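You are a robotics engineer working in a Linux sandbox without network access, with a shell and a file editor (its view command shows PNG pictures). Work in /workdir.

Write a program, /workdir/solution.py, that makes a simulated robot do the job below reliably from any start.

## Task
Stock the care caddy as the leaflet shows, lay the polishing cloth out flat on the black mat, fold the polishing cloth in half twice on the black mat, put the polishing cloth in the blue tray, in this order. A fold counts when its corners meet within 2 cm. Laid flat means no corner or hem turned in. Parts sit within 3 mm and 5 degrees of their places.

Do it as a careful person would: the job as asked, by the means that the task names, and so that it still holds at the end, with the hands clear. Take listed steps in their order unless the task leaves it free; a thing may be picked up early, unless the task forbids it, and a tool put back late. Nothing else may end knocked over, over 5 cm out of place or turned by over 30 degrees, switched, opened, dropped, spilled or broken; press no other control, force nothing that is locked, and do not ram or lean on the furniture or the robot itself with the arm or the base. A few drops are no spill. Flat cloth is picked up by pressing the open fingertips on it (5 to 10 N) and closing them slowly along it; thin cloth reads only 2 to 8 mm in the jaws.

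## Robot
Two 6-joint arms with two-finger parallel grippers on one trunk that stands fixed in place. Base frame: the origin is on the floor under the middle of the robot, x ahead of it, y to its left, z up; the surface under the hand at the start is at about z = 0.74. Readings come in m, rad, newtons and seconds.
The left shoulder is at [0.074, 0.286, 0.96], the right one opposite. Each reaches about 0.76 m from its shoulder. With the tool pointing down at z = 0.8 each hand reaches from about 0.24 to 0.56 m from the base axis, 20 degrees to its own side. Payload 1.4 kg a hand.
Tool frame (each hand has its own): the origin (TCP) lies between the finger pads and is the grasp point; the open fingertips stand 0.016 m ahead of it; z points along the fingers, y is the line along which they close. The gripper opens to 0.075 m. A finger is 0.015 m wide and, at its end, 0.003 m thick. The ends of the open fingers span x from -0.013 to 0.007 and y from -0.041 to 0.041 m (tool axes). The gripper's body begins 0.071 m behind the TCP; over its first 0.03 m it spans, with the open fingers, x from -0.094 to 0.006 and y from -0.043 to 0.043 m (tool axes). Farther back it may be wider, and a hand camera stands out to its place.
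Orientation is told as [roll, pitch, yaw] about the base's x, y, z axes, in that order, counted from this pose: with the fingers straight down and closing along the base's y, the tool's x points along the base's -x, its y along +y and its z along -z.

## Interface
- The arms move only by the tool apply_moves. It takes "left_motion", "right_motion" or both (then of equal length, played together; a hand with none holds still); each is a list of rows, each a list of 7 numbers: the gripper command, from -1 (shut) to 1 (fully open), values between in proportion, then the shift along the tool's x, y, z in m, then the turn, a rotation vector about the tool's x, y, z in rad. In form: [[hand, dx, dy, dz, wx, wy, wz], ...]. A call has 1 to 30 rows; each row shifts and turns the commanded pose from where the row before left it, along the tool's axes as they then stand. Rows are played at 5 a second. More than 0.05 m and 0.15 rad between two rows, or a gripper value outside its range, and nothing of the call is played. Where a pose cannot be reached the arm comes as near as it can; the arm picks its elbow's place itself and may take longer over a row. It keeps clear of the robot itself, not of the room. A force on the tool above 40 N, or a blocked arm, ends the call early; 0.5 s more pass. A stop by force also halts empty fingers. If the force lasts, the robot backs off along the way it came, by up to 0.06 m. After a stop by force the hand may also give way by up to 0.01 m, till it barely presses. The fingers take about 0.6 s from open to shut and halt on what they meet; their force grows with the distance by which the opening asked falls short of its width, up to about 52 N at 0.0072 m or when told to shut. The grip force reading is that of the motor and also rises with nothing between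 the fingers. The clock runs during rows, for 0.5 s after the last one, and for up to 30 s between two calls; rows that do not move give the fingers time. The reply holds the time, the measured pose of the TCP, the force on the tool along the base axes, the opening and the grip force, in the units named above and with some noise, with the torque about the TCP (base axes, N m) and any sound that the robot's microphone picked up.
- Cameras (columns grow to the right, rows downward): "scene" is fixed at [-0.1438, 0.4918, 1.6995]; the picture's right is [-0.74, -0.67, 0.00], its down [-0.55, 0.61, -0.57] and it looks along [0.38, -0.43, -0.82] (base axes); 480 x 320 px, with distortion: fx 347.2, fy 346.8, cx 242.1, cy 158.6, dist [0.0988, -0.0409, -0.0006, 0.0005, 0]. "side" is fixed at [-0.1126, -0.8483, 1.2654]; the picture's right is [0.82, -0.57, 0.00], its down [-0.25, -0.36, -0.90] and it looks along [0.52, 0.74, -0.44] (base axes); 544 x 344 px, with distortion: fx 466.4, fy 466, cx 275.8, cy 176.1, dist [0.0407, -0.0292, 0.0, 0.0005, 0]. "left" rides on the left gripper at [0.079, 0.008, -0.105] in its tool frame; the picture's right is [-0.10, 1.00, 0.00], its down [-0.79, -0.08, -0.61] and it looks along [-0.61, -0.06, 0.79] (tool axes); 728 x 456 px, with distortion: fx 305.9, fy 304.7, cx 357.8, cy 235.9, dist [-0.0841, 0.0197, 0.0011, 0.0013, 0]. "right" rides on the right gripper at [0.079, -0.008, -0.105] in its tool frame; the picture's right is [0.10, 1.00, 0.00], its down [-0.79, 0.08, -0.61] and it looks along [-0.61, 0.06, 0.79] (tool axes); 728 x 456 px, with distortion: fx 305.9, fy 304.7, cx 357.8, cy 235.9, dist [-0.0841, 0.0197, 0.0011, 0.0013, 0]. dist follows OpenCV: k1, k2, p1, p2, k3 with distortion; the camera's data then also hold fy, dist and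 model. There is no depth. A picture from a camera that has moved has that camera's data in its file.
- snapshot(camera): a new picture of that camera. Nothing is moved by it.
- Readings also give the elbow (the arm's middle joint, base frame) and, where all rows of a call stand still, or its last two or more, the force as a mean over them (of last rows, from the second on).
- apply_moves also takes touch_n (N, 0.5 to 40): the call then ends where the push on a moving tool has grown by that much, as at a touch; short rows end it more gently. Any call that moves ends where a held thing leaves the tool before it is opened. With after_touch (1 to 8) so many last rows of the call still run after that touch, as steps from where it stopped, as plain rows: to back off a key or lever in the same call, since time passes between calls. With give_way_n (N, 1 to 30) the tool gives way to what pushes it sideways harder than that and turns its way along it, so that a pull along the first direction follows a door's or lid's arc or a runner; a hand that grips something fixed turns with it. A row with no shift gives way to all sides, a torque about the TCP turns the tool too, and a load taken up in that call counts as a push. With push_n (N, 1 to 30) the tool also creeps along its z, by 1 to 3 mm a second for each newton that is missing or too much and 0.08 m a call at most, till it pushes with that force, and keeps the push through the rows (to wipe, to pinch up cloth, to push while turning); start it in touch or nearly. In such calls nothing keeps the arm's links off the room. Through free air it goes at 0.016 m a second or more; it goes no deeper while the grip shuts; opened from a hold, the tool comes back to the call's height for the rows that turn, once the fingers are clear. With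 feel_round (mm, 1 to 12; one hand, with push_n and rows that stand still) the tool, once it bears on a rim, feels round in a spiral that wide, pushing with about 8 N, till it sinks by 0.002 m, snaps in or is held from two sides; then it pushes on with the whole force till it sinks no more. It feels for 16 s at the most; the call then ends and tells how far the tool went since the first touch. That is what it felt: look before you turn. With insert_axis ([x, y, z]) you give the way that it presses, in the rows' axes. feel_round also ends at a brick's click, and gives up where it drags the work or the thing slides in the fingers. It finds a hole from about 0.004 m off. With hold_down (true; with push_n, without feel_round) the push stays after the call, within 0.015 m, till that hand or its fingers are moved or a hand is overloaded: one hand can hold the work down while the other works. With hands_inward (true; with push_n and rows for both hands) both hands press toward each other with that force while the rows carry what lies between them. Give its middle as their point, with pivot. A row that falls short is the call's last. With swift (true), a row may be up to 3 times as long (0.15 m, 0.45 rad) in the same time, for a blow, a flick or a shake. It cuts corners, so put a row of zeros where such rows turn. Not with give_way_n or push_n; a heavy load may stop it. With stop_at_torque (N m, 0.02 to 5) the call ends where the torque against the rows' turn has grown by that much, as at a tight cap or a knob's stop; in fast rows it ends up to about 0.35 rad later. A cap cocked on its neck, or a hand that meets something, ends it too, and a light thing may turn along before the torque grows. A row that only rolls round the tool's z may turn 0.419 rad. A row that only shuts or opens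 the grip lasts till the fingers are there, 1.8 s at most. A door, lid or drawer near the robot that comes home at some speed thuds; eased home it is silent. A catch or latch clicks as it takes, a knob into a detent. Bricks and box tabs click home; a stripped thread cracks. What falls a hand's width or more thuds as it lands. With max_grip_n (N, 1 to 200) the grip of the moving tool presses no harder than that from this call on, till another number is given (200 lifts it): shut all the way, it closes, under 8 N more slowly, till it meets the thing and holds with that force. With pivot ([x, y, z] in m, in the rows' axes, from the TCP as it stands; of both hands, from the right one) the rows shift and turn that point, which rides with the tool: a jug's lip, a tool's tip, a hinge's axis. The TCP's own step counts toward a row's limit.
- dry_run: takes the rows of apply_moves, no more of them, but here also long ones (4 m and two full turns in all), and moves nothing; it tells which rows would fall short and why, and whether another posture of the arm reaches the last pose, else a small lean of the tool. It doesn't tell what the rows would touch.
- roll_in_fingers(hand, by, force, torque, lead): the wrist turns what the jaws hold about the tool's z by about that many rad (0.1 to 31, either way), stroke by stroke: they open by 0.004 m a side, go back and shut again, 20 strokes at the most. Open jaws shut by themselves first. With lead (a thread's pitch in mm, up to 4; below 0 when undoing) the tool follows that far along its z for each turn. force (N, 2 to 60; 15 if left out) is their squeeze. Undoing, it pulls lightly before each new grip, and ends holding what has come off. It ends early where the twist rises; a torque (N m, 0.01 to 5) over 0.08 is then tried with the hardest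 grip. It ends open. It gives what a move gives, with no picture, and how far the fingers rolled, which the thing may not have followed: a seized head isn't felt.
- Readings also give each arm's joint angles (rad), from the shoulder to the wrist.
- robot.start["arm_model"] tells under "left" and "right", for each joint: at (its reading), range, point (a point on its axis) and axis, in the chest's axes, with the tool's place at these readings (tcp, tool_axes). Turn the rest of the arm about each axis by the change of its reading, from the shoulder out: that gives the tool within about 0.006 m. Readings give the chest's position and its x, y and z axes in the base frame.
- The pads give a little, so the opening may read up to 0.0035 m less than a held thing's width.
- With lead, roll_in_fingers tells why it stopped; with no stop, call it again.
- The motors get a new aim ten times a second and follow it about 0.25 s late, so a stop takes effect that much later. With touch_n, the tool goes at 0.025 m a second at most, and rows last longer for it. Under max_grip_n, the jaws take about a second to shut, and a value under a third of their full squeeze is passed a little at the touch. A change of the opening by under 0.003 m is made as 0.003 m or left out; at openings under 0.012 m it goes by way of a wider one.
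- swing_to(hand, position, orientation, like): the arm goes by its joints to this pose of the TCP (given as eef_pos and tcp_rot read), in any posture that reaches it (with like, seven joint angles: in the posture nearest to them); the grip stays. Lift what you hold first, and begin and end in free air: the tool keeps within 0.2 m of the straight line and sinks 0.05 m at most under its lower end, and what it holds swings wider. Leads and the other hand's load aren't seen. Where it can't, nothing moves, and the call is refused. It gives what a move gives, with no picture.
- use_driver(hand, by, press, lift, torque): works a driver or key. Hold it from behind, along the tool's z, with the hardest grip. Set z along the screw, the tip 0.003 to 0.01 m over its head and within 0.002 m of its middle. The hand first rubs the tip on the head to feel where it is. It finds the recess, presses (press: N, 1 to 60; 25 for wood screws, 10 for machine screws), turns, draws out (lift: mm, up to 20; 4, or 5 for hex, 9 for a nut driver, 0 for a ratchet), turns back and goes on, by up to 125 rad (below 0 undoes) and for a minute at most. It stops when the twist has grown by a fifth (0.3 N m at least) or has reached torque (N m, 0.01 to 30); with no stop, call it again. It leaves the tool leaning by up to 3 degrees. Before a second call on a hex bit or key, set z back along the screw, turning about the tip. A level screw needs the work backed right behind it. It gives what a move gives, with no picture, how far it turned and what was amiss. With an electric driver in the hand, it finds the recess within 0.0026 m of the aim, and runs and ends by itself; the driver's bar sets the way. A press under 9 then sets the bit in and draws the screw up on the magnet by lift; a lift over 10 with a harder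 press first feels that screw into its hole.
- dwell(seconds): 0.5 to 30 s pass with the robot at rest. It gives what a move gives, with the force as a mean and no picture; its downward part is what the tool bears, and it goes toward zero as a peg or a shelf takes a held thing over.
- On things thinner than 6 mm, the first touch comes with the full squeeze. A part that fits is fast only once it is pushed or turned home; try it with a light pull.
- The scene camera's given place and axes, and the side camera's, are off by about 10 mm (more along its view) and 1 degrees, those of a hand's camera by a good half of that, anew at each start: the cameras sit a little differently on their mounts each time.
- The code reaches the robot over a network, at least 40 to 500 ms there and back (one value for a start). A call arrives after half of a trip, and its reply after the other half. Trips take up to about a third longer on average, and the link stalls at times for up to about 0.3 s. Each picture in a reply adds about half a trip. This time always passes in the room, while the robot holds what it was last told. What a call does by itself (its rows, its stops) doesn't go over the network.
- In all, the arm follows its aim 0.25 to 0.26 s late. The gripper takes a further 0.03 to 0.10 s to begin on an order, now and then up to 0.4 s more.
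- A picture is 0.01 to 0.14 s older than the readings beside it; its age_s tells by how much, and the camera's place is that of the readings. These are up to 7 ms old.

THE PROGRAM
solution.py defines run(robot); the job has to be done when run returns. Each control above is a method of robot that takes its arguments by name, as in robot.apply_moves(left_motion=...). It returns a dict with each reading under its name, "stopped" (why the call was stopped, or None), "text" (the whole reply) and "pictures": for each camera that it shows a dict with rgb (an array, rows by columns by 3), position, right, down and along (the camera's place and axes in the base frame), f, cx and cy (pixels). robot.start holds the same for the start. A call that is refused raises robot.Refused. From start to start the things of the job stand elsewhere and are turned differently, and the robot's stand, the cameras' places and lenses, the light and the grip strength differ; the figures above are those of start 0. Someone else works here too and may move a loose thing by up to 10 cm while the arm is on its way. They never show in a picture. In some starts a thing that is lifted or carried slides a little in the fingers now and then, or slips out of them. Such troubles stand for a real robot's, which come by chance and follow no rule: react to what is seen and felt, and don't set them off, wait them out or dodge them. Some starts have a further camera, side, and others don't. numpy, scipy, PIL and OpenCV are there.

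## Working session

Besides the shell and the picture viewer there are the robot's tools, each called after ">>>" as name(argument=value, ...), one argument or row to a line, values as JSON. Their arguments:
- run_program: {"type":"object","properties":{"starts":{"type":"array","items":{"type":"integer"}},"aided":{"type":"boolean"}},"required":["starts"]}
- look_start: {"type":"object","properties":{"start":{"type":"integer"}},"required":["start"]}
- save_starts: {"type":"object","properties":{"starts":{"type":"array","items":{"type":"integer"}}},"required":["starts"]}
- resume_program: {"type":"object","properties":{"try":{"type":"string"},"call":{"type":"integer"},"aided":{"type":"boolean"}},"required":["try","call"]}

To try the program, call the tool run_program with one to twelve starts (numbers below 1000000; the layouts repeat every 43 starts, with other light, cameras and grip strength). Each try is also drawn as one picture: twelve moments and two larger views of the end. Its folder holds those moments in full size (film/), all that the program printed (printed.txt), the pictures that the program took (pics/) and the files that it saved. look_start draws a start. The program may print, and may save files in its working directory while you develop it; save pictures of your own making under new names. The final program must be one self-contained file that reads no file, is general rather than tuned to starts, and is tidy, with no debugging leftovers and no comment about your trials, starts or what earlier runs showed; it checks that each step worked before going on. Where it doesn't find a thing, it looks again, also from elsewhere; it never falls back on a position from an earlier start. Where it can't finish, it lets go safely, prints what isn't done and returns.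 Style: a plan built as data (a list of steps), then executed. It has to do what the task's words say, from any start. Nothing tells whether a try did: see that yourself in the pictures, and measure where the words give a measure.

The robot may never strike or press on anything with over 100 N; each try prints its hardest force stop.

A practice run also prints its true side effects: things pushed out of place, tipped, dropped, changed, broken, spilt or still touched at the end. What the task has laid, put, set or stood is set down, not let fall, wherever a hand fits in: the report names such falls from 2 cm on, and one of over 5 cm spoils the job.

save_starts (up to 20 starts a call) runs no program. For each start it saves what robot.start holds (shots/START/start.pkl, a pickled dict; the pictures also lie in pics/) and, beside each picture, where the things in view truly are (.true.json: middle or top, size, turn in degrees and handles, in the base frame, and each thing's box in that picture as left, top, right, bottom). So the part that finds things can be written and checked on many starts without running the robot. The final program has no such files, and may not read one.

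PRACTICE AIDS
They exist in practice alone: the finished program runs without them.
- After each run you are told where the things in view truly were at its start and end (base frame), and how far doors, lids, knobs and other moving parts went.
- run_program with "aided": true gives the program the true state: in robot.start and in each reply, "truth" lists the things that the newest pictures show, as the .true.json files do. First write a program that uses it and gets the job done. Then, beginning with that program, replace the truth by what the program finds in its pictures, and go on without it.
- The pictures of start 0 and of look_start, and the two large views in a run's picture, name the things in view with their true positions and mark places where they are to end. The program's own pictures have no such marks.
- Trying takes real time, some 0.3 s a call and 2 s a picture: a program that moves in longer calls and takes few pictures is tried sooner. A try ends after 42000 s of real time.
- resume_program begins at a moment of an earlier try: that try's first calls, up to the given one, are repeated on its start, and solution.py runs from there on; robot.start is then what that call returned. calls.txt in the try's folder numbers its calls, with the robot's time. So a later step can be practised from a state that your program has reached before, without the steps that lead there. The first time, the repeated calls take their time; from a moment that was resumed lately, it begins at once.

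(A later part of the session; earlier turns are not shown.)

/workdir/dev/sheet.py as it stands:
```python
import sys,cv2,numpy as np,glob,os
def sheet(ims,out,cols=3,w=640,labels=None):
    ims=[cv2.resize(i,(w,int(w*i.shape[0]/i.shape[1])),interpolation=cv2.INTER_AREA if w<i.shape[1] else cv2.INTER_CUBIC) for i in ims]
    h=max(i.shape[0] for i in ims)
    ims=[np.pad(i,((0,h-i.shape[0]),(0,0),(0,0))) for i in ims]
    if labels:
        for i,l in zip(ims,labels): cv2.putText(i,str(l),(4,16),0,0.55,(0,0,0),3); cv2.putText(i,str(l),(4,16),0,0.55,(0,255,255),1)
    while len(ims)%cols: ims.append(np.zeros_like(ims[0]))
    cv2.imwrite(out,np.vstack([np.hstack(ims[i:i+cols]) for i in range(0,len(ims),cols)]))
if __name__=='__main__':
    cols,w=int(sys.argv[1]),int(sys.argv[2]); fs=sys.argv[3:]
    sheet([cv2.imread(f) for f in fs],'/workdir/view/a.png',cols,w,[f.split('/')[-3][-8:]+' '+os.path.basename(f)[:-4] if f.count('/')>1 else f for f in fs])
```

```bash
cd /workdir; ls src dev | head -150; cat dev/resume.txt | tail -5; cat dev/x_w.py; cat dev/t_q.py
```

```text
dev:
ar.py
balls.npy
cal.pkl
cl.py
cs.sh
curl.py
fake.py
ff.py
fs.sh
g2.py
g3.py
gg.py
gt.py
gv.py
gw.py
hh.py
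hooks.py
jw.py
lat.py
lg.sh
lib.py
ls.sh
mk.sh
off.py
ov.py
pre.py
probe_data.pkl
reach.py
resume.txt
seatstat.py
seq.py
sheet.py
st.py
strip.py
summ.py
summ2.py
sv.py
t.py
t1.py
t2.py
t3.py
t4.py
t_arch.py
t_blunt.py
t_cal.py
t_cal2.py
t_data.py
t_drift.py
t_dry.py
t_end.py
t_f.py
t_f1.py
t_f2.py
t_face.py
t_face2.py
t_fix.py
t_free.py
t_holes.py
t_mid.py
t_mount.py
t_nf.py
t_over.py
t_part.py
t_plan.py
t_probe.py
t_probe2.py
t_probe3.py
t_probe4.py
t_q.py
t_roll.py
t_seat.py
t_shape.py
t_sim.py
t_sur.py
t_tips.py
t_tr.py
t_tumble.py
t_turn.py
t_tw.py
t_two.py
t_two2.py
t_two3.py
t_two4.py
t_two5.py
t_v.py
tg.py
tips.pkl
tl.py
tp.py
undefined.py
vv.py
wd.py
x_a.py
x_c.py
x_calib.py
x_cloth1.py
x_cloth2.py
x_cloth3.py
x_cloth4.py
x_cloth5.py
x_common.py
x_dev.py
x_dry.py
x_e.py
x_f.py
x_fold1.py
x_fold2.py
x_fold3.py
x_fric.py
x_g.py
x_h.py
x_iron.py
x_k.py
x_late.py
x_lib.py
x_p.py
x_probe.py
x_q.py
x_r.py
x_run.py
x_s.py
x_sim.py
x_smoke.py
x_smoke2.py
x_stock.py
x_t.py
x_tw.py
x_tw_old.py
x_two.py
x_v.py
x_w.py
xs.py
zz.py

src:
a_base.py
b_motion.py
c_view.py
d_landmarks.py
e_calibration.py
e_room.py
f_cell.py
g_cloth_sight.py
h_cloth_hands.py
i_part_sight.py
j_stocking.py
k_spreading.py
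l_folding.py
m_plan.py
172 168_start248 134 look('F');knob(WATCH=[]);h.fold_again();look('G');h.settle();look('G');peel(h,look)
173 168_start248 111 look();knob(NEAREST=0.367,WATCH=[]);h.fold_once();look('F');flip(h);look('G');rehang(h);look('G')
174 168_start248 111 look();knob(WATCH=[]);h.fold_once();look('F');h.fold_again([dict(ARCH=0.95,NOSE=0.15),dict(ARCH=0.75,NOSE=0.0,TWIST=0.17)]);look('G')
175 168_start248 111 look();knob(WATCH=[]);h.fold_once();look('F');h.fold_again();look('G')
176 168_start248 111 look();knob(WATCH=[]);h.fold_once();look('F');h.fold_again();look('G');h.pat();look('G');h.put_away();look('T')
class Late(BaseException): pass
LIMIT, WATCH, LOOP = 4000, [], True
START = int(os.getcwd().split('start')[-1])
def clock():
    if time.time() - _STATE['t0'] > LIMIT: raise Late()
_begin = begin
def begin(step):
    if not step.name.endswith('again') and not step.name.startswith('put'): clock()
    _begin(step)
def pressed(h, sides):
    tag('x pressed'); c = h.cell; c.look(sides[0])
    _STATE['before'] = corners(), {s: c.pose(s) for s in sides}, {s: h.hands[s].force[2] for s in sides}; tag('do')
def begin_try(h, right, left): _STATE['flip'] = corners(), right, left
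def flip_errors(over=True):
    k0, right, left = _STATE['flip']; k = corners()
    o = np.argsort(k0[:, 1]); top, low = [sorted(p, key=lambda i: k0[i, 2]) for p in (o[2:], o[:2])]
    along = unit((k0[top].mean(0) - k0[low].mean(0)) * [1, 1, 0]); B = np.array([np.cross(along, UP), along, UP])
    want = k0 - 2 * np.outer((k0 - k0.mean(0)) @ along, along) * over
    return f"top {I((k - want)[top] @ B.T)} bottom {I((k - k0)[low] @ B.T)}"
def stage(h, sides, name):
    c = h.cell
    if name in ('shut', 'placed'):
        tag('st ' + name); c.look('left'); tag('do'); k0, right, left = _STATE['flip']; over = name == 'placed'
        say('   PAGE', name, flip_errors(over), 'tips', I(c.tips('left') - (right if over else left)), 'F', h.hands['left'].force.round(1))
    if name != 'hems': return
    tag('x shut'); c.look(sides[0]); tag('do'); k1, p1, f = _STATE['before']; k2 = corners(); ahead = level(h.quad.yaw)
    for s in sides:
        o = np.argsort(-h.hands[s].sign * k1[:, 1])[:2]; o = o[np.argsort(k1[o, 0])]; slid = (c.pose(s) - p1[s])[:3, 3]
        say('HEM', s[0], f"W {h.HEM_WIDTH*1000:.0f} F {f[s]:.1f} w {h.hands[s].width*1000:.1f} in {I(((k2 - k1)[o] - slid) @ ahead * [1, -1])} tails {I((k2[o] - c.tips(s)) @ ahead)} slid {I(slid[:2])} tilt {p1[s][2,1]*1000:.0f}")
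_state0 = state
def state(h, t):
    if t[0] == 'G' and 'flip' in _STATE: say('   PAGE done', flip_errors()); del _STATE['flip']
    _state0(h, t)
    if t[0] in 'FGT': say('   VERDICT', t, 'ruffle', I(h.seen.ruffle), int({'F': _halved, 'G': _quartered, 'T': _in_tray}[t[0]](h)))
_halved, _quartered, _in_tray = Folding.is_halved, Folding.is_quartered, Folding.is_in_tray
if LOOP:
    Folding.is_halved = lambda h: h.on_mat() and h.quad.fill > 0.9 and 0.13 < h.quad.box.min() < 0.165 and 0.27 < h.quad.size[1] < 0.305
    Folding.is_quartered = lambda h: START % 2 == 1 and h.is_bundle() and h.quad.fill > 0.88
    Folding.is_in_tray = lambda h: False
    _make = make_plan
    def make_plan(cell):
        plan = _make(cell); plan[-2].tries = 1; return plan
_run2 = _run
def _run(robot):
    try: _run2(robot)
    except Late: say('LATE')
from lib import *
_STATE={}
def say(*a): print(*a,end=' ')
for r in '164_start254 151_start17 151_start7 151_start22 151_start2 151_start20 151_start18 151_start11 164_start240 151_start1 151_start15 151_start13 168_start248'.split():
    c=cell_ck(r); h=Folding(c); m=c.mat.place
    for n in HOLES: c.room.things.pop(n,None)
    print(f'{r:13s} {m[:2].round(2)}',end='')
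    q=h.quad=Quad.__new__(Quad); q.yaw=0.05; q.middle=h.best_place()+[0,0,0.003]; q.corners=q.middle+0.2*level(q.yaw+np.radians([-135,-45,45,135]))
    tr={side: h.hem_tracks(side, q.corners[h.HEMS[side]].mean(axis=0)) for side in SIDES}; t=h.teams(tr,8)
    print(' F1',[len(v) for v in tr.values()],len(t), t and [round(math.degrees(math.acos(-p[2,2]))) for p in t[0][1][0].poses],end='')
    for xf,dy in ((0.34,0.01),(0.35,0),(0.36,-0.01)):
        y0=h.best_place()[1]+dy; R,L=np.array([xf,y0-0.145,MAT_Z]),np.array([xf,y0+0.145,MAT_Z])
        try: h.scoop_angles(L,level(0)); w=h.page_way(R,L)
        except Hindered as e: print('NO',end='')
    print()
```

```bash
cd /workdir; cat src/l_folding.py; cat src/m_plan.py
```

```text
def rolled(axes, toward, roll):
    """These axes, tipped so that the fingers point that way by this angle, or by each of several."""
    return rot(np.multiply.outer(roll, np.cross(toward, UP))) @ axes


class Folding(Spreading):
    """Folding the flat cloth twice, and putting it away."""

    # The way of the fingers as they lay the doubled cloth down, as (distance before the end, height, roll).
    LAYING = [(0.215, 0.18, 0.35), (0.215, 0.14, 0.7), (0.13, 0.11, 0.7), (0.07, 0.07, 0.6), (0.03, 0.032, 0.5), (0.0, 0.012, 0.4)]
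    HEMS, HEM_WIDTH, HEM_INSET = {"left": [2, 3], "right": [0, 1]}, 0.038, 0.017
    HEM_LEAN, FOLD_X = 0.15, 0.365
    # The hand that turns a half over: its place from the fold and from the hem, its opening, its heading, and how far it wipes.
    PAGE_DEPTH, PAGE_INSET, PAGE_WIDTH, PAGE_TURN, PAGE_WIPE = 0.085, 0.019, 0.032, 0.92, 0.034
    EDGE_ROLL, JAWS = 1.05, 0.045

    def is_halved(self):
        quad = self.quad
        return self.on_mat() and quad.fill > 0.94 and quad.dent < 0.008 and 0.13 < quad.box.min() < 0.156 and 0.275 < quad.size[1] < 0.3

    def is_bundle(self):
        """Whether the cloth has about the shape that two folds give it."""
        return 0.015 < self.seen.area < 0.024 and self.quad.fill > 0.78 and self.quad.box.max() < 0.18

    def is_neat(self):
        """Whether its layers still lie on one another as they were folded."""
        return self.is_bundle() and self.seen.area > 0.02 and self.quad.fill > 0.915 and self.quad.box.max() < 0.162 and self.seen.ruffle < 0.02

    def is_quartered(self):
        seen, quad = self.seen, self.quad
        return self.is_bundle() and self.on_mat() and seen.area > 0.0208 and quad.fill > 0.935 and quad.dent < 0.009 and quad.box.max() < 0.158 and seen.ruffle < 0.02

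    def in_tray_axes(self, points):
        return apply(inverse(level_frame(self.cell.tray.place)), points)[..., :2]

    def is_over_tray(self):
        return self.is_bundle() and np.abs(self.in_tray_axes(self.seen.middle)).max() < 0.07

    def is_in_tray(self):
        return self.is_neat() and np.abs(self.in_tray_axes(self.seen.outline)).max() < Tray.half[0] + 0.003

    def edge_middle(self, side, near, inward):
        """The middle of the cloth's edge near a point, from a close picture."""
        cloth, across = self.close_up(side, near + 0.04 * inward, 0.2), np.cross(UP, inward)
        offsets = cloth.outline[cloth.free] - near
        depth, aside = offsets @ inward, offsets @ across
        edge = (np.abs(aside) < 0.045) & (np.abs(depth) < 0.045)
        start = np.median(depth[edge]) if edge.sum() > 10 else np.nan
        ends = [(np.abs(depth - start - 0.05) < 0.028) & (sign * aside > 0.03) for sign in (-1, 1)]
        if min(end.sum() for end in ends) < 15:
            raise Hindered("the cloth is not where it was seen")
        right, left = [np.polyfit(depth[end] - start, aside[end], 1)[1] for end in ends]
        return at_height(near + start * inward + (left + right) / 2 * across, MAT_Z)

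    def hem_tracks(self, side, hem):
        """Tracks on which a hand lifts the cloth by the middle of a side hem, and lays it down square to the robot."""
        cell, quad, sign = self.cell, self.quad, self.hands[side].sign
        inward = level(quad.yaw - sign * math.pi / 2)
        point = at_height(hem + self.HEM_INSET * inward, MAT_Z)
        end = np.array([max(self.middle[0] - 0.15, self.FOLD_X), self.best_place()[1] + sign * (apart(point, quad.middle) + 0.005), MAT_Z])
        stations = [(point + rise * UP, quad.yaw, 0.0) for rise in (0.07, 0.13, 0.18)]
        stations += [(end + [back, 0, rise], 0.0, roll) for back, rise, roll in self.LAYING]
        tracks = []
        for askew, lean in itertools.product((0.0, 0.2, 0.4), (self.HEM_LEAN, 0.27, 0.0)):
            turn = -sign * (math.pi / 2 - askew)
            first = with_tips_at(point, tool_axes(quad.yaw + turn, lean))
            if cell.room_at(side, first, self.HEM_WIDTH) > 0.002:
                poses = [cell.leaning(side, spot, rolled(tool_axes(yaw + turn, lean), level(0.0), roll), width=0.01) for spot, yaw, roll in stations]
                if not any(pose is None for pose in poses):
                    tracks.append(Track(side, Grasp(point, inward), 3 * askew + abs(lean - self.HEM_LEAN), [first] + poses))
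        return tracks

    def pinch_hems(self, tracks):
        """Each hand pinches its hem in the middle; one that misses tries again."""
        self.hover({track.side: track.poses[0] for track in tracks}, self.HEM_WIDTH, 0.11)
        for _ in range(3):
            poses = {}
            for track in tracks:
                middle = self.edge_middle(track.side, track.grasp.point, track.grasp.inward)
                poses[track.side] = with_tips_at(middle + self.HEM_INSET * track.grasp.inward, track.poses[0][:3, :3])
            self.press(poses, self.FORCE)
            pressed(self, list(poses))
            self.gather(poses, self.HEM_WIDTH)
            stage(self, list(poses), 'hems')
            held = self.take_up(poses, 0.022)
            tracks = [track for track in tracks if track.side not in held]
            if not tracks:
                return
            self.cell.move({track.side: self.cell.above(track.side, track.poses[0], 0.09) for track in tracks},
                           {track.side: grip_for(self.HEM_WIDTH) for track in tracks}, rest=2)
        raise Hindered("the cloth did not come up in the fingers")

    def fold_once(self):
        """Both hands lift the cloth by the middles of its side hems, and lay it down with the fold toward the robot."""
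        team = self.pick(self.teams({side: self.hem_tracks(side, self.quad.corners[self.HEMS[side]].mean(axis=0)) for side in SIDES}, 8))
        self.pinch_hems(team)
        self.folded, self.spent, self.areas = True, [], []
        spare = (apart(*[self.cell.tips(side) for side in SIDES]) - apart(*[track.grasp.point for track in team])) / 2
        stage(self, SIDES, 'pinched')
        self.carry({track.side: [shifted(pose, -spare * track.grasp.inward) for pose in track.poses[1:]] for track in team})
        stage(self, SIDES, 'lay9')
        self.cell.set_grips(dict.fromkeys(SIDES, grip_for(0.018)), 3)
        self.cell.shift(dict.fromkeys(SIDES, 0.038 * level(math.pi)), speed=0.06)
        self.lift_off(SIDES)

    def tilted(self, points, inward, roll, leans=(0.17, 0.35, 0.0, 0.52, -0.17), width=0.02):
        """The left hand's axes, rolled toward inward by as nearly this much as it can, with which it can be at all these points."""
        changes, leans = np.radians(np.arange(-45, 61, 5)), np.array(leans)
        axes = np.array([rolled(tool_axes(heading(inward) + math.pi / 2, lean), inward, roll + changes) for lean in leans])
        fitting = np.all([self.cell.room_at("left", with_tips_at(point, axes), width) > 0.003 for point in np.atleast_2d(points)], axis=0)
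        if not fitting.any():
            raise Hindered("the hands cannot get at the cloth there")
        costs = np.abs(changes) + 0.6 * np.abs(leans - leans[0])[:, None]
        return axes[fitting][np.argmin(costs[fitting])]

    @staticmethod
    def astride(edge, axes, width):
        """The pose with these axes whose lower fingertip is at this point."""
        return with_tips_at(edge - (width / 2 + 0.003) * axes[:, 1], axes)

    def fold_ends(self):
        """The right and the left end of the first fold."""
        right, left = [at_height(corner, MAT_Z) for corner in self.quad.corners[[0, 3]]]
        along = unit(left - right)
        depth, aside = (self.seen.outline - right).dot(np.column_stack([np.cross(along, UP), along])).T
        hems = aside[np.abs(depth - 0.04) < 0.025]
        return [right + np.median(hems[sign * (hems - 0.14) > 0]) * along for sign in (-1, 1)]

    def sight_end(self, end, ahead, inward):
        """An end of the first fold from a close picture, or None if it is not in view."""
        cloth = self.close_up("left", end + 0.03 * (ahead + inward), 0.09)
        depth, inset = (cloth.outline[cloth.free] - end).dot(np.column_stack([ahead, inward])).T
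        fold, hem = (np.abs(inset - 0.03) < 0.012) & (np.abs(depth) < 0.02), (np.abs(depth - 0.04) < 0.025) & (np.abs(inset) < 0.02)
        say('   end', fold.sum(), hem.sum(), *([I(np.median(depth[fold])), I(np.median(inset[hem]))] if min(fold.sum(), hem.sum()) >= 8 else []))
        return end + np.median(depth[fold]) * ahead + np.median(inset[hem]) * inward if min(fold.sum(), hem.sum()) >= 8 else None

    def scoop_way(self, end, ahead, turn, roll):
        """(Pose, opening) over the fold's left end, before it, under it, farther on under the hem, and as the fingers shut."""
        inward, wide, way = np.cross(ahead, UP), self.PAGE_WIDTH, []
        stations = [(-0.014, 0.003, 0.045, turn, wide), (-0.014, 0.003, 0.0, turn, wide), (0.008, 0.01, -0.003, turn, wide)]
        stations += [(self.PAGE_DEPTH - 0.2 * width, self.PAGE_INSET - 0.2 * width, -0.003, self.PAGE_TURN, width) for width in np.linspace(wide, 0, 6)]
        for depth, inset, rise, turn, width in stations:
            toward = heading(ahead) - turn
            axes = rolled(tool_axes(toward + math.pi / 2), level(toward), roll)
            way.append((self.astride(end + depth * ahead + inset * inward + rise * UP, axes, width), width))
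        return way

    def scoop_angles(self, end, ahead):
        """The turn and the roll at which the hand keeps clear of the tray, and its camera clear of the robot."""
        for roll, turn in itertools.product(np.radians([56, 50, 44, 38]), np.radians([60, 68, 76, 84, 92])):
            poses = np.array([pose for pose, _ in self.scoop_way(end, ahead, turn, roll)[:4]])
            if self.cell.room_at("left", poses, self.PAGE_WIDTH).min() > 0.003 and (poses @ [*HAND_BALLS[-1, :3], 1])[:, 0].min() > TRUNK_X + 0.06:
                say('   scoop', round(math.degrees(turn)), round(math.degrees(roll)))
                return turn, roll
        raise Hindered("the hands cannot get at the cloth there")

    def take_hem(self, end, ahead):
        """Slides the left hand's lower finger in under the fold and on under the hem, so that it shuts on both layers."""
        cell, angles = self.cell, self.scoop_angles(end, ahead)
        cell.travel({"left": self.scoop_way(end, ahead, *angles)[0][0], "right": cell.home("right")}, {"left": self.PAGE_WIDTH}, rest=1)
        tag('st over')
        end = self.sight_end(end, ahead, np.cross(ahead, UP))
        tag('do')
        if end is None:
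            raise Hindered("the cloth is not where it was seen")
        (over, _), (before, _), (under, _), *shutting = self.scoop_way(end, ahead, *angles)
        cell.move({"left": [over, before]}, speed=0.12, rest=1)
        say('   before', I(cell.tips('left') - tips_of(before)), self.hands['left'].force.round(1))
        cell.move({"left": [under, shutting[0][0]]}, speed=0.06, rest=1)
        say('   in', I(cell.tips('left') - tips_of(shutting[0][0])), self.hands['left'].force.round(1))
        self.shut_along(shutting, cell.above("left", shutting[0][0], 0.05))

    def shut_along(self, way, back):
        """Takes the left hand through these (pose, opening) and shuts it; with nothing in it, it opens and goes back."""
        cell = self.cell
        cell.rig.play({"left": [(cell.arms["left"].reading_for(pose), grip_for(width)) for pose, width in way]})
        cell.set_grips({"left": -1.0})
        say('   shut', I(cell.tips('left') - tips_of(way[-1][0])), self.hands['left'].force.round(1), 'w', I(10 * self.hands['left'].width))
        if not self.holds("left"):
            cell.move({"left": back}, {"left": grip_for(way[0][1])})
            raise Hindered("the cloth's edge did not come between the fingers")

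    def page_way(self, right, left):
        """Poses on an arch from the fold's left end to its right one, rolled over with the cloth as far as the arm can."""
        cell, along, way = self.cell, unit(left - right), []
        ahead, radius = np.cross(along, UP), apart(left, right) / 2 - self.PAGE_INSET
        for angle in np.radians(np.arange(20, 181, 20)):
            share = angle / math.pi
            point = (left + right) / 2 + [self.PAGE_DEPTH, radius * math.cos(angle) + 0.006 * share, 0.8 * radius * math.sin(angle) + 0.019 * share] @ np.array([ahead, along, UP])
            rolls = np.arange(max(0.95 - angle, -0.45), 0.9, 0.04)
            poses = with_tips_at(point, rolled(tool_axes(heading(ahead), math.pi / 2 - self.PAGE_TURN), -along, rolls))
            fitting = np.all([cell.room_at("left", shifted(poses, -run * along), 0.02) > 0.003 for run in (0, self.PAGE_WIPE * share ** 2)], axis=0)
            if not fitting.any():
                raise Hindered("the hands cannot get at the cloth there")
            way.append(poses[np.argmax(fitting)])
        say('   lean', round(math.degrees(rolls[np.argmax(fitting)])))
        return way

    def fold_again(self):
        """The left hand takes the halved cloth by its left hems, and turns that half over like a page."""
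        cell, (right, left) = self.cell, self.fold_ends()
        along = unit(left - right)
        ahead, way = np.cross(along, UP), self.page_way(right, left)
        begin_try(self, right, left)
        self.take_hem(left, ahead)
        stage(self, ['left'], 'shut')
        self.carry({"left": way[:-2]}, 0.12)
        tag('st page')
        end = self.sight_end(right, ahead, along)
        tag('do')
        way = [shifted(pose, np.zeros(3) if end is None else end - right) for pose in way[-2:]]
        self.carry({"left": way}, 0.12)
        stage(self, ['left'], 'placed')
        cell.set_grips({"left": grip_for(0.018)}, 3)
        cell.move({"left": shifted(way[-1], -self.PAGE_WIPE * along - 0.005 * UP)}, speed=0.06)
        say('   wiped', I(cell.tips('left') - right), self.hands['left'].force.round(1))
        self.lift_off(["left"])

    def take_edge(self, edge, inward):
        """Slides the left hand's lower finger under the folded cloth's rounded edge, while the other comes straight down on it."""
        cell = self.cell
        axes = self.tilted([edge + depth * inward + 0.022 * UP for depth in (-0.01, 0.025)], inward, self.EDGE_ROLL, width=self.JAWS)
        over, before = [self.astride(edge - back * inward + rise * UP, axes, self.JAWS) for back, rise in ((0.03, 0.04), (0.02, 0.0))]
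        cell.travel({"left": over}, {"left": self.JAWS})
        cell.move({"left": before}, speed=0.12, rest=1)
        slant, widths = abs(axes[:, 1] @ inward), np.linspace(self.JAWS, 0, 8)
        poses = [self.astride(edge + (0.032 - slant * width) * inward - 0.002 * UP, axes, width) for width in widths]
        cell.move({"left": poses[0]}, speed=0.06, rest=1)
        self.shut_along(list(zip(poses, widths)), over)

    def sight_fold(self):
        """The middle of the second fold from a close picture, and the way into the cloth."""
        quad = self.quad
        inward, near = level(quad.yaw - math.pi / 2), at_height(quad.corners[2:].mean(axis=0), MAT_Z)
        self.hover({"left": with_tips_at(near + 0.01 * UP, self.tilted(near + 0.01 * UP, inward, 0.0))}, 0.07, 0.09)
        cloth = self.close_up("left", near, 0.12)
        depth, aside = (cloth.outline[cloth.free] - near).dot(np.column_stack([inward, np.cross(UP, inward)])).T
        edge = (np.abs(aside) < 0.025) & (np.abs(depth) < 0.04)
        if edge.sum() < 15:
            raise Hindered("the cloth is not where it was seen")
        say('   fold at', I(np.median(depth[edge])))
        return near + np.median(depth[edge]) * inward, inward

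    def find_tray(self):
        view = self.cell.look_at("left", self.cell.tray.place, 0.04, 0.26)
        self.cell.tray = self.cell.find(Tray, "left", [view], ndimage.binary_dilation(view.cached(clothiness) > 0.7, iterations=4))
        return view

    def find_in_tray(self):
        view = self.find_tray()
        self.seen = self.look_round(at_height(self.cell.tray.place, MAT_Z), [view])
        if self.seen.area < 0.006 or not self.seen.free.all():
            return self.find()
        self.quad = Quad(self.seen)

    def centre_in_tray(self):
        middle = at_height(self.cell.tray.place, MAT_Z)
        off = (self.seen.middle - middle) * [1, 1, 0]
        self.drag(["left"], self.seen.middle - 0.035 * unit(off), -off)

    def put_away(self):
        """The left hand takes the folded cloth by its second fold, and draws it over the rim into the tray."""
        cell = self.cell
        self.find_tray()
        fold, inward = self.sight_fold()
        along = level(wrap(cell.tray.place[2], math.pi / 2) + math.pi / 2)
        end = at_height(cell.tray.place, MAT_Z) + 0.06 * along
        stations = [(fold + 0.02 * inward + 0.045 * UP, inward, 0.9)] + [(end - back * along + rise * UP, -along, roll) for back, rise, roll in (
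            (0.15, 0.055, 0.6), (0.05, 0.05, 0.3), (0.0, 0.03, 0.2), (0.0, 0.018, 0.2))]
        way = [with_tips_at(point, self.tilted(point, toward, roll)) for point, toward, roll in stations]
        self.take_edge(fold, inward)
        self.carry({"left": way[:2]}, 0.1)
        self.carry({"left": way[2:]}, 0.1)
        cell.set_grips({"left": grip_for(0.03)}, 3)
        self.lift_off(["left"])


PATIENCE = 36000  # Seconds of real time for which a spoilt fold is started over.


def always():
    return True


@dataclasses.dataclass
class Step:
    """A step of the job. Each try does the first of its actions whose condition holds, and then looks."""

    name: str
    actions: list
    done: Callable
    tries: int
    look: Callable = always
    put_down: Callable = always
    fall_back: "Step" = None


def make_plan(cell):
    stocking, cloth = Stocking(cell), Folding(cell)
    flat = Step("lay the polishing cloth out flat on the black mat", [(always, cloth.spread)],
                cloth.is_flat, 32, cloth.find, cloth.put_down)
    return [
        Step("find the black mat, the care caddy and the blue tray", [(always, cell.survey)], lambda: cell.caddy is not None, 2),
        *[Step(f"stand the {part.name} in its hole in the care caddy", [(always, partial(stocking.stock, part))],
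               partial(stocking.has_stocked, part), 9, put_down=stocking.put_down) for part in PARTS],
        Step("find the polishing cloth", [(always, cloth.find)], lambda: cloth.quad is not None, 2),
        flat,
        Step("fold the polishing cloth in half", [(cloth.is_flat, cloth.fold_once)],
             cloth.is_halved, 2, cloth.find, cloth.put_down, flat),
        Step("fold the polishing cloth in half again", [(cloth.is_halved, cloth.fold_again)],
             cloth.is_quartered, 3, cloth.find, cloth.put_down, flat),
        Step("put the polishing cloth in the blue tray", [(cloth.is_over_tray, cloth.centre_in_tray), (cloth.is_bundle, cloth.put_away)],
             cloth.is_in_tray, 4, cloth.find_in_tray, cloth.put_down, flat),
        Step("draw the hands clear", [(always, cell.withdraw)], cell.is_withdrawn, 2),
    ]


def carry_out(step, mishaps, deadline):
    """Tries a step till it is seen to be done; true if it is."""
    for attempt in range(step.tries):
        action = next((action for applies, action in step.actions if applies()), None)
        if step.done() or action is None or attempt and time.time() > deadline:
            break
        begin(step)
        try:
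            action()
        except mishaps as mishap:
            print(f"{step.name}: {mishap}")
            say('MISHAP', mishap, short_trace() if not isinstance(mishap, Trouble) else '')
            step.put_down()
        tag('over')
        step.look()
        after(step)
    return step.done()


def run(robot):
    cell = Cell(robot)
    plan, mishaps = make_plan(cell), (Trouble, robot.Refused, ValueError, IndexError)
    index, deadline = first_step(plan), time.time() + PATIENCE
    try:
        while index < len(plan):
            step = plan[index]
            if carry_out(step, mishaps, deadline):
                index += 1
            elif not step.fall_back:
                raise Trouble("a step could not be finished")
            elif time.time() < deadline:
                index = plan.index(step.fall_back)
                say('FALL BACK')
            else:
                print(f"Not done well enough, and no time to start over: {step.name}")
                index += 1
    except mishaps as mishap:
        print(f"Stopped, since {mishap}. Not done: " + "; ".join(step.name for step in plan[index:-1]))
        say('STOPPED', mishap, short_trace())
        with contextlib.suppress(*mishaps):
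            plan[index].put_down()
            cell.withdraw()
```

```bash
cd /workdir; cat dev/lib.py | head -40; sed -i 's/^def say(\*a): print(\*a,end=. .)$/import lib\ndef say(*a): print(*a,end=" ")\nlib.say=say/' dev/t_q.py; timeout 550 ./py dev/t_q.py
```

```text
import sys,pickle,glob,json,os
_ns={}
for f in sorted(glob.glob('/workdir/src/*.py')): exec(compile(open(f).read(),f,'exec'),globals())
sys.path.insert(0,'/workdir/dev')
from sheet import sheet
np.set_printoptions(precision=4,suppress=True,linewidth=160)
def start(s): return pickle.load(open(f'/workdir/shots/{s}/start.pkl','rb'))
def truth(s):
    th={}
    for f in glob.glob(f'/workdir/shots/{s}/pics/*.true.json'):
        for t in json.load(open(f))['things']: th[t['name']]=t
    return th
STARTS=sorted(int(x) for x in os.listdir('/workdir/shots'))
def zoom(im,x0,y0,x1,y1,k=3,step=20,gain=1.0):
    c=cv2.resize(np.clip(im[y0:y1,x0:x1]*gain,0,255).astype(np.uint8),None,fx=k,fy=k,interpolation=cv2.INTER_CUBIC)
    for x in range(-(-x0//step)*step,x1,step):
        X=int((x-x0+.5)*k); cv2.line(c,(X,0),(X,8),(0,0,255)); cv2.putText(c,str(x),(X-12,20),0,0.38,(0,0,255))
        for y in range(-(-y0//step)*step,y1,step): cv2.circle(c,(X,int((y-y0+.5)*k)),1,(0,0,255),-1)
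    for y in range(-(-y0//step)*step,y1,step):
        Y=int((y-y0+.5)*k); cv2.putText(c,str(y),(0,Y+4),0,0.38,(0,0,255))
    return c
def load_view(f):
    d=pickle.load(open(f,'rb')); v=View.__new__(View); v.__dict__.update(d); v.images={}
    v.rgb=cv2.imdecode(d['png'],1); v.hidden=np.unpackbits(d['hid'])[:v.height*v.width].reshape(v.height,v.width)>0
    return v
def views(run,tag=None):
    vs=[load_view(f) for f in sorted(glob.glob(f'{run}/views/*.pkl'))]
    return [v for v in vs if tag is None or str(v.tag).startswith(tag)]
def marked(v):
    im=v.rgb[...,::-1].copy(); c=v.truth.get('polishing cloth')
    if c:
        for i,p in enumerate(v.project(np.array(c['own_corners']))):
            if np.isfinite(p).all() and abs(p).max()<3000: cv2.circle(im,tuple(np.round(p).astype(int)),7,[(0,0,255),(255,0,0),(255,0,255),(255,255,0)][i],2)
    return im
def ortho(vs,centre,half=0.27,z=MAT_Z+0.003,step=0.001):
    g=level_grid([*centre[:2],0],(half,half),step,z); acc=np.zeros(g.shape,np.float32); best=np.full(g.shape[:2],-9.0)
    for v in vs:
        px=v.project(g); ok=sample((~v.hidden).astype(np.float32),px)>.99
        d=g-v.pose[:3,3]; sc=np.where(ok,-np.linalg.norm(d[...,:2],axis=2),-9); up=sc>best
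        acc[up]=sample(v.rgb,px)[up]; best=np.maximum(best,sc)
164_start254  [ 0.34 -0.12] F1 [9, 9] 8 [9, 9, 9, 9, 32, 41, 41, 35, 30, 24]   scoop 84 56    lean 20    scoop 76 56    lean 22    scoop 60 56    lean 27 
151_start17   [ 0.37 -0.07] F1 [9, 9] 8 [9, 9, 9, 9, 27, 41, 41, 35, 30, 24]   scoop 84 56    lean 6    scoop 76 56    lean 11    scoop 60 56    lean 15 
151_start7    [0.35 0.04] F1 [9, 9] 8 [9, 9, 9, 9, 22, 41, 41, 35, 30, 24]   scoop 84 56    lean -10    scoop 76 56    lean -5    scoop 60 56    lean -3 
151_start22   [0.36 0.08] F1 [9, 9] 8 [9, 9, 9, 9, 22, 41, 41, 35, 30, 24]   scoop 92 56    lean -21    scoop 76 56    lean -17    scoop 60 56    lean -14 
151_start2    [0.35 0.13] F1 [9, 9] 8 [9, 9, 9, 9, 22, 41, 41, 35, 30, 24]   scoop 84 56    lean -26    scoop 76 56    lean -26    scoop 60 56    lean -26 
151_start20   [ 0.4  -0.07] F1 [9, 9] 8 [9, 9, 9, 9, 27, 41, 41, 35, 30, 24]   scoop 84 56    lean 6    scoop 76 56    lean 9    scoop 60 56    lean 13 
151_start18   [ 0.41 -0.02] F1 [9, 9] 8 [9, 9, 9, 9, 22, 41, 41, 35, 30, 24]   scoop 68 38    lean -5    scoop 84 50    lean -3    scoop 60 50    lean 2 
151_start11   [0.41 0.08] F1 [9, 9] 8 [9, 9, 9, 9, 22, 41, 41, 35, 30, 24]   scoop 84 56    lean -21    scoop 76 56    lean -17    scoop 60 56    lean -14 
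164_start240  [ 0.46 -0.07] F1 [9, 9] 8 [9, 9, 9, 9, 27, 41, 41, 35, 30, 24]   scoop 84 56    lean 6    scoop 76 56    lean 11    scoop 60 56    lean 15 
151_start1    [ 0.46 -0.02] F1 [9, 9] 8 [9, 9, 9, 9, 22, 41, 41, 35, 30, 24]   scoop 76 50    lean -5    scoop 76 56    lean -1    scoop 60 56    lean 2 
151_start15   [0.45 0.02] F1 [9, 9] 8 [9, 9, 9, 9, 22, 41, 41, 35, 30, 24]   scoop 84 56    lean -7    scoop 76 56    lean -3    scoop 60 56    lean 2 
151_start13   [ 0.5  -0.02] F1 [9, 9] 8 [9, 9, 9, 9, 22, 41, 41, 35, 30, 24]   scoop 92 50    lean -5    scoop 68 50    lean -3    scoop 60 50    lean 2 
168_start248  [0.36 0.02] F1 [9, 9] 8 [9, 9, 9, 9, 22, 41, 41, 35, 30, 24]   scoop 84 56    lean -5    scoop 76 56    lean -3    scoop 60 56    lean 2 
```

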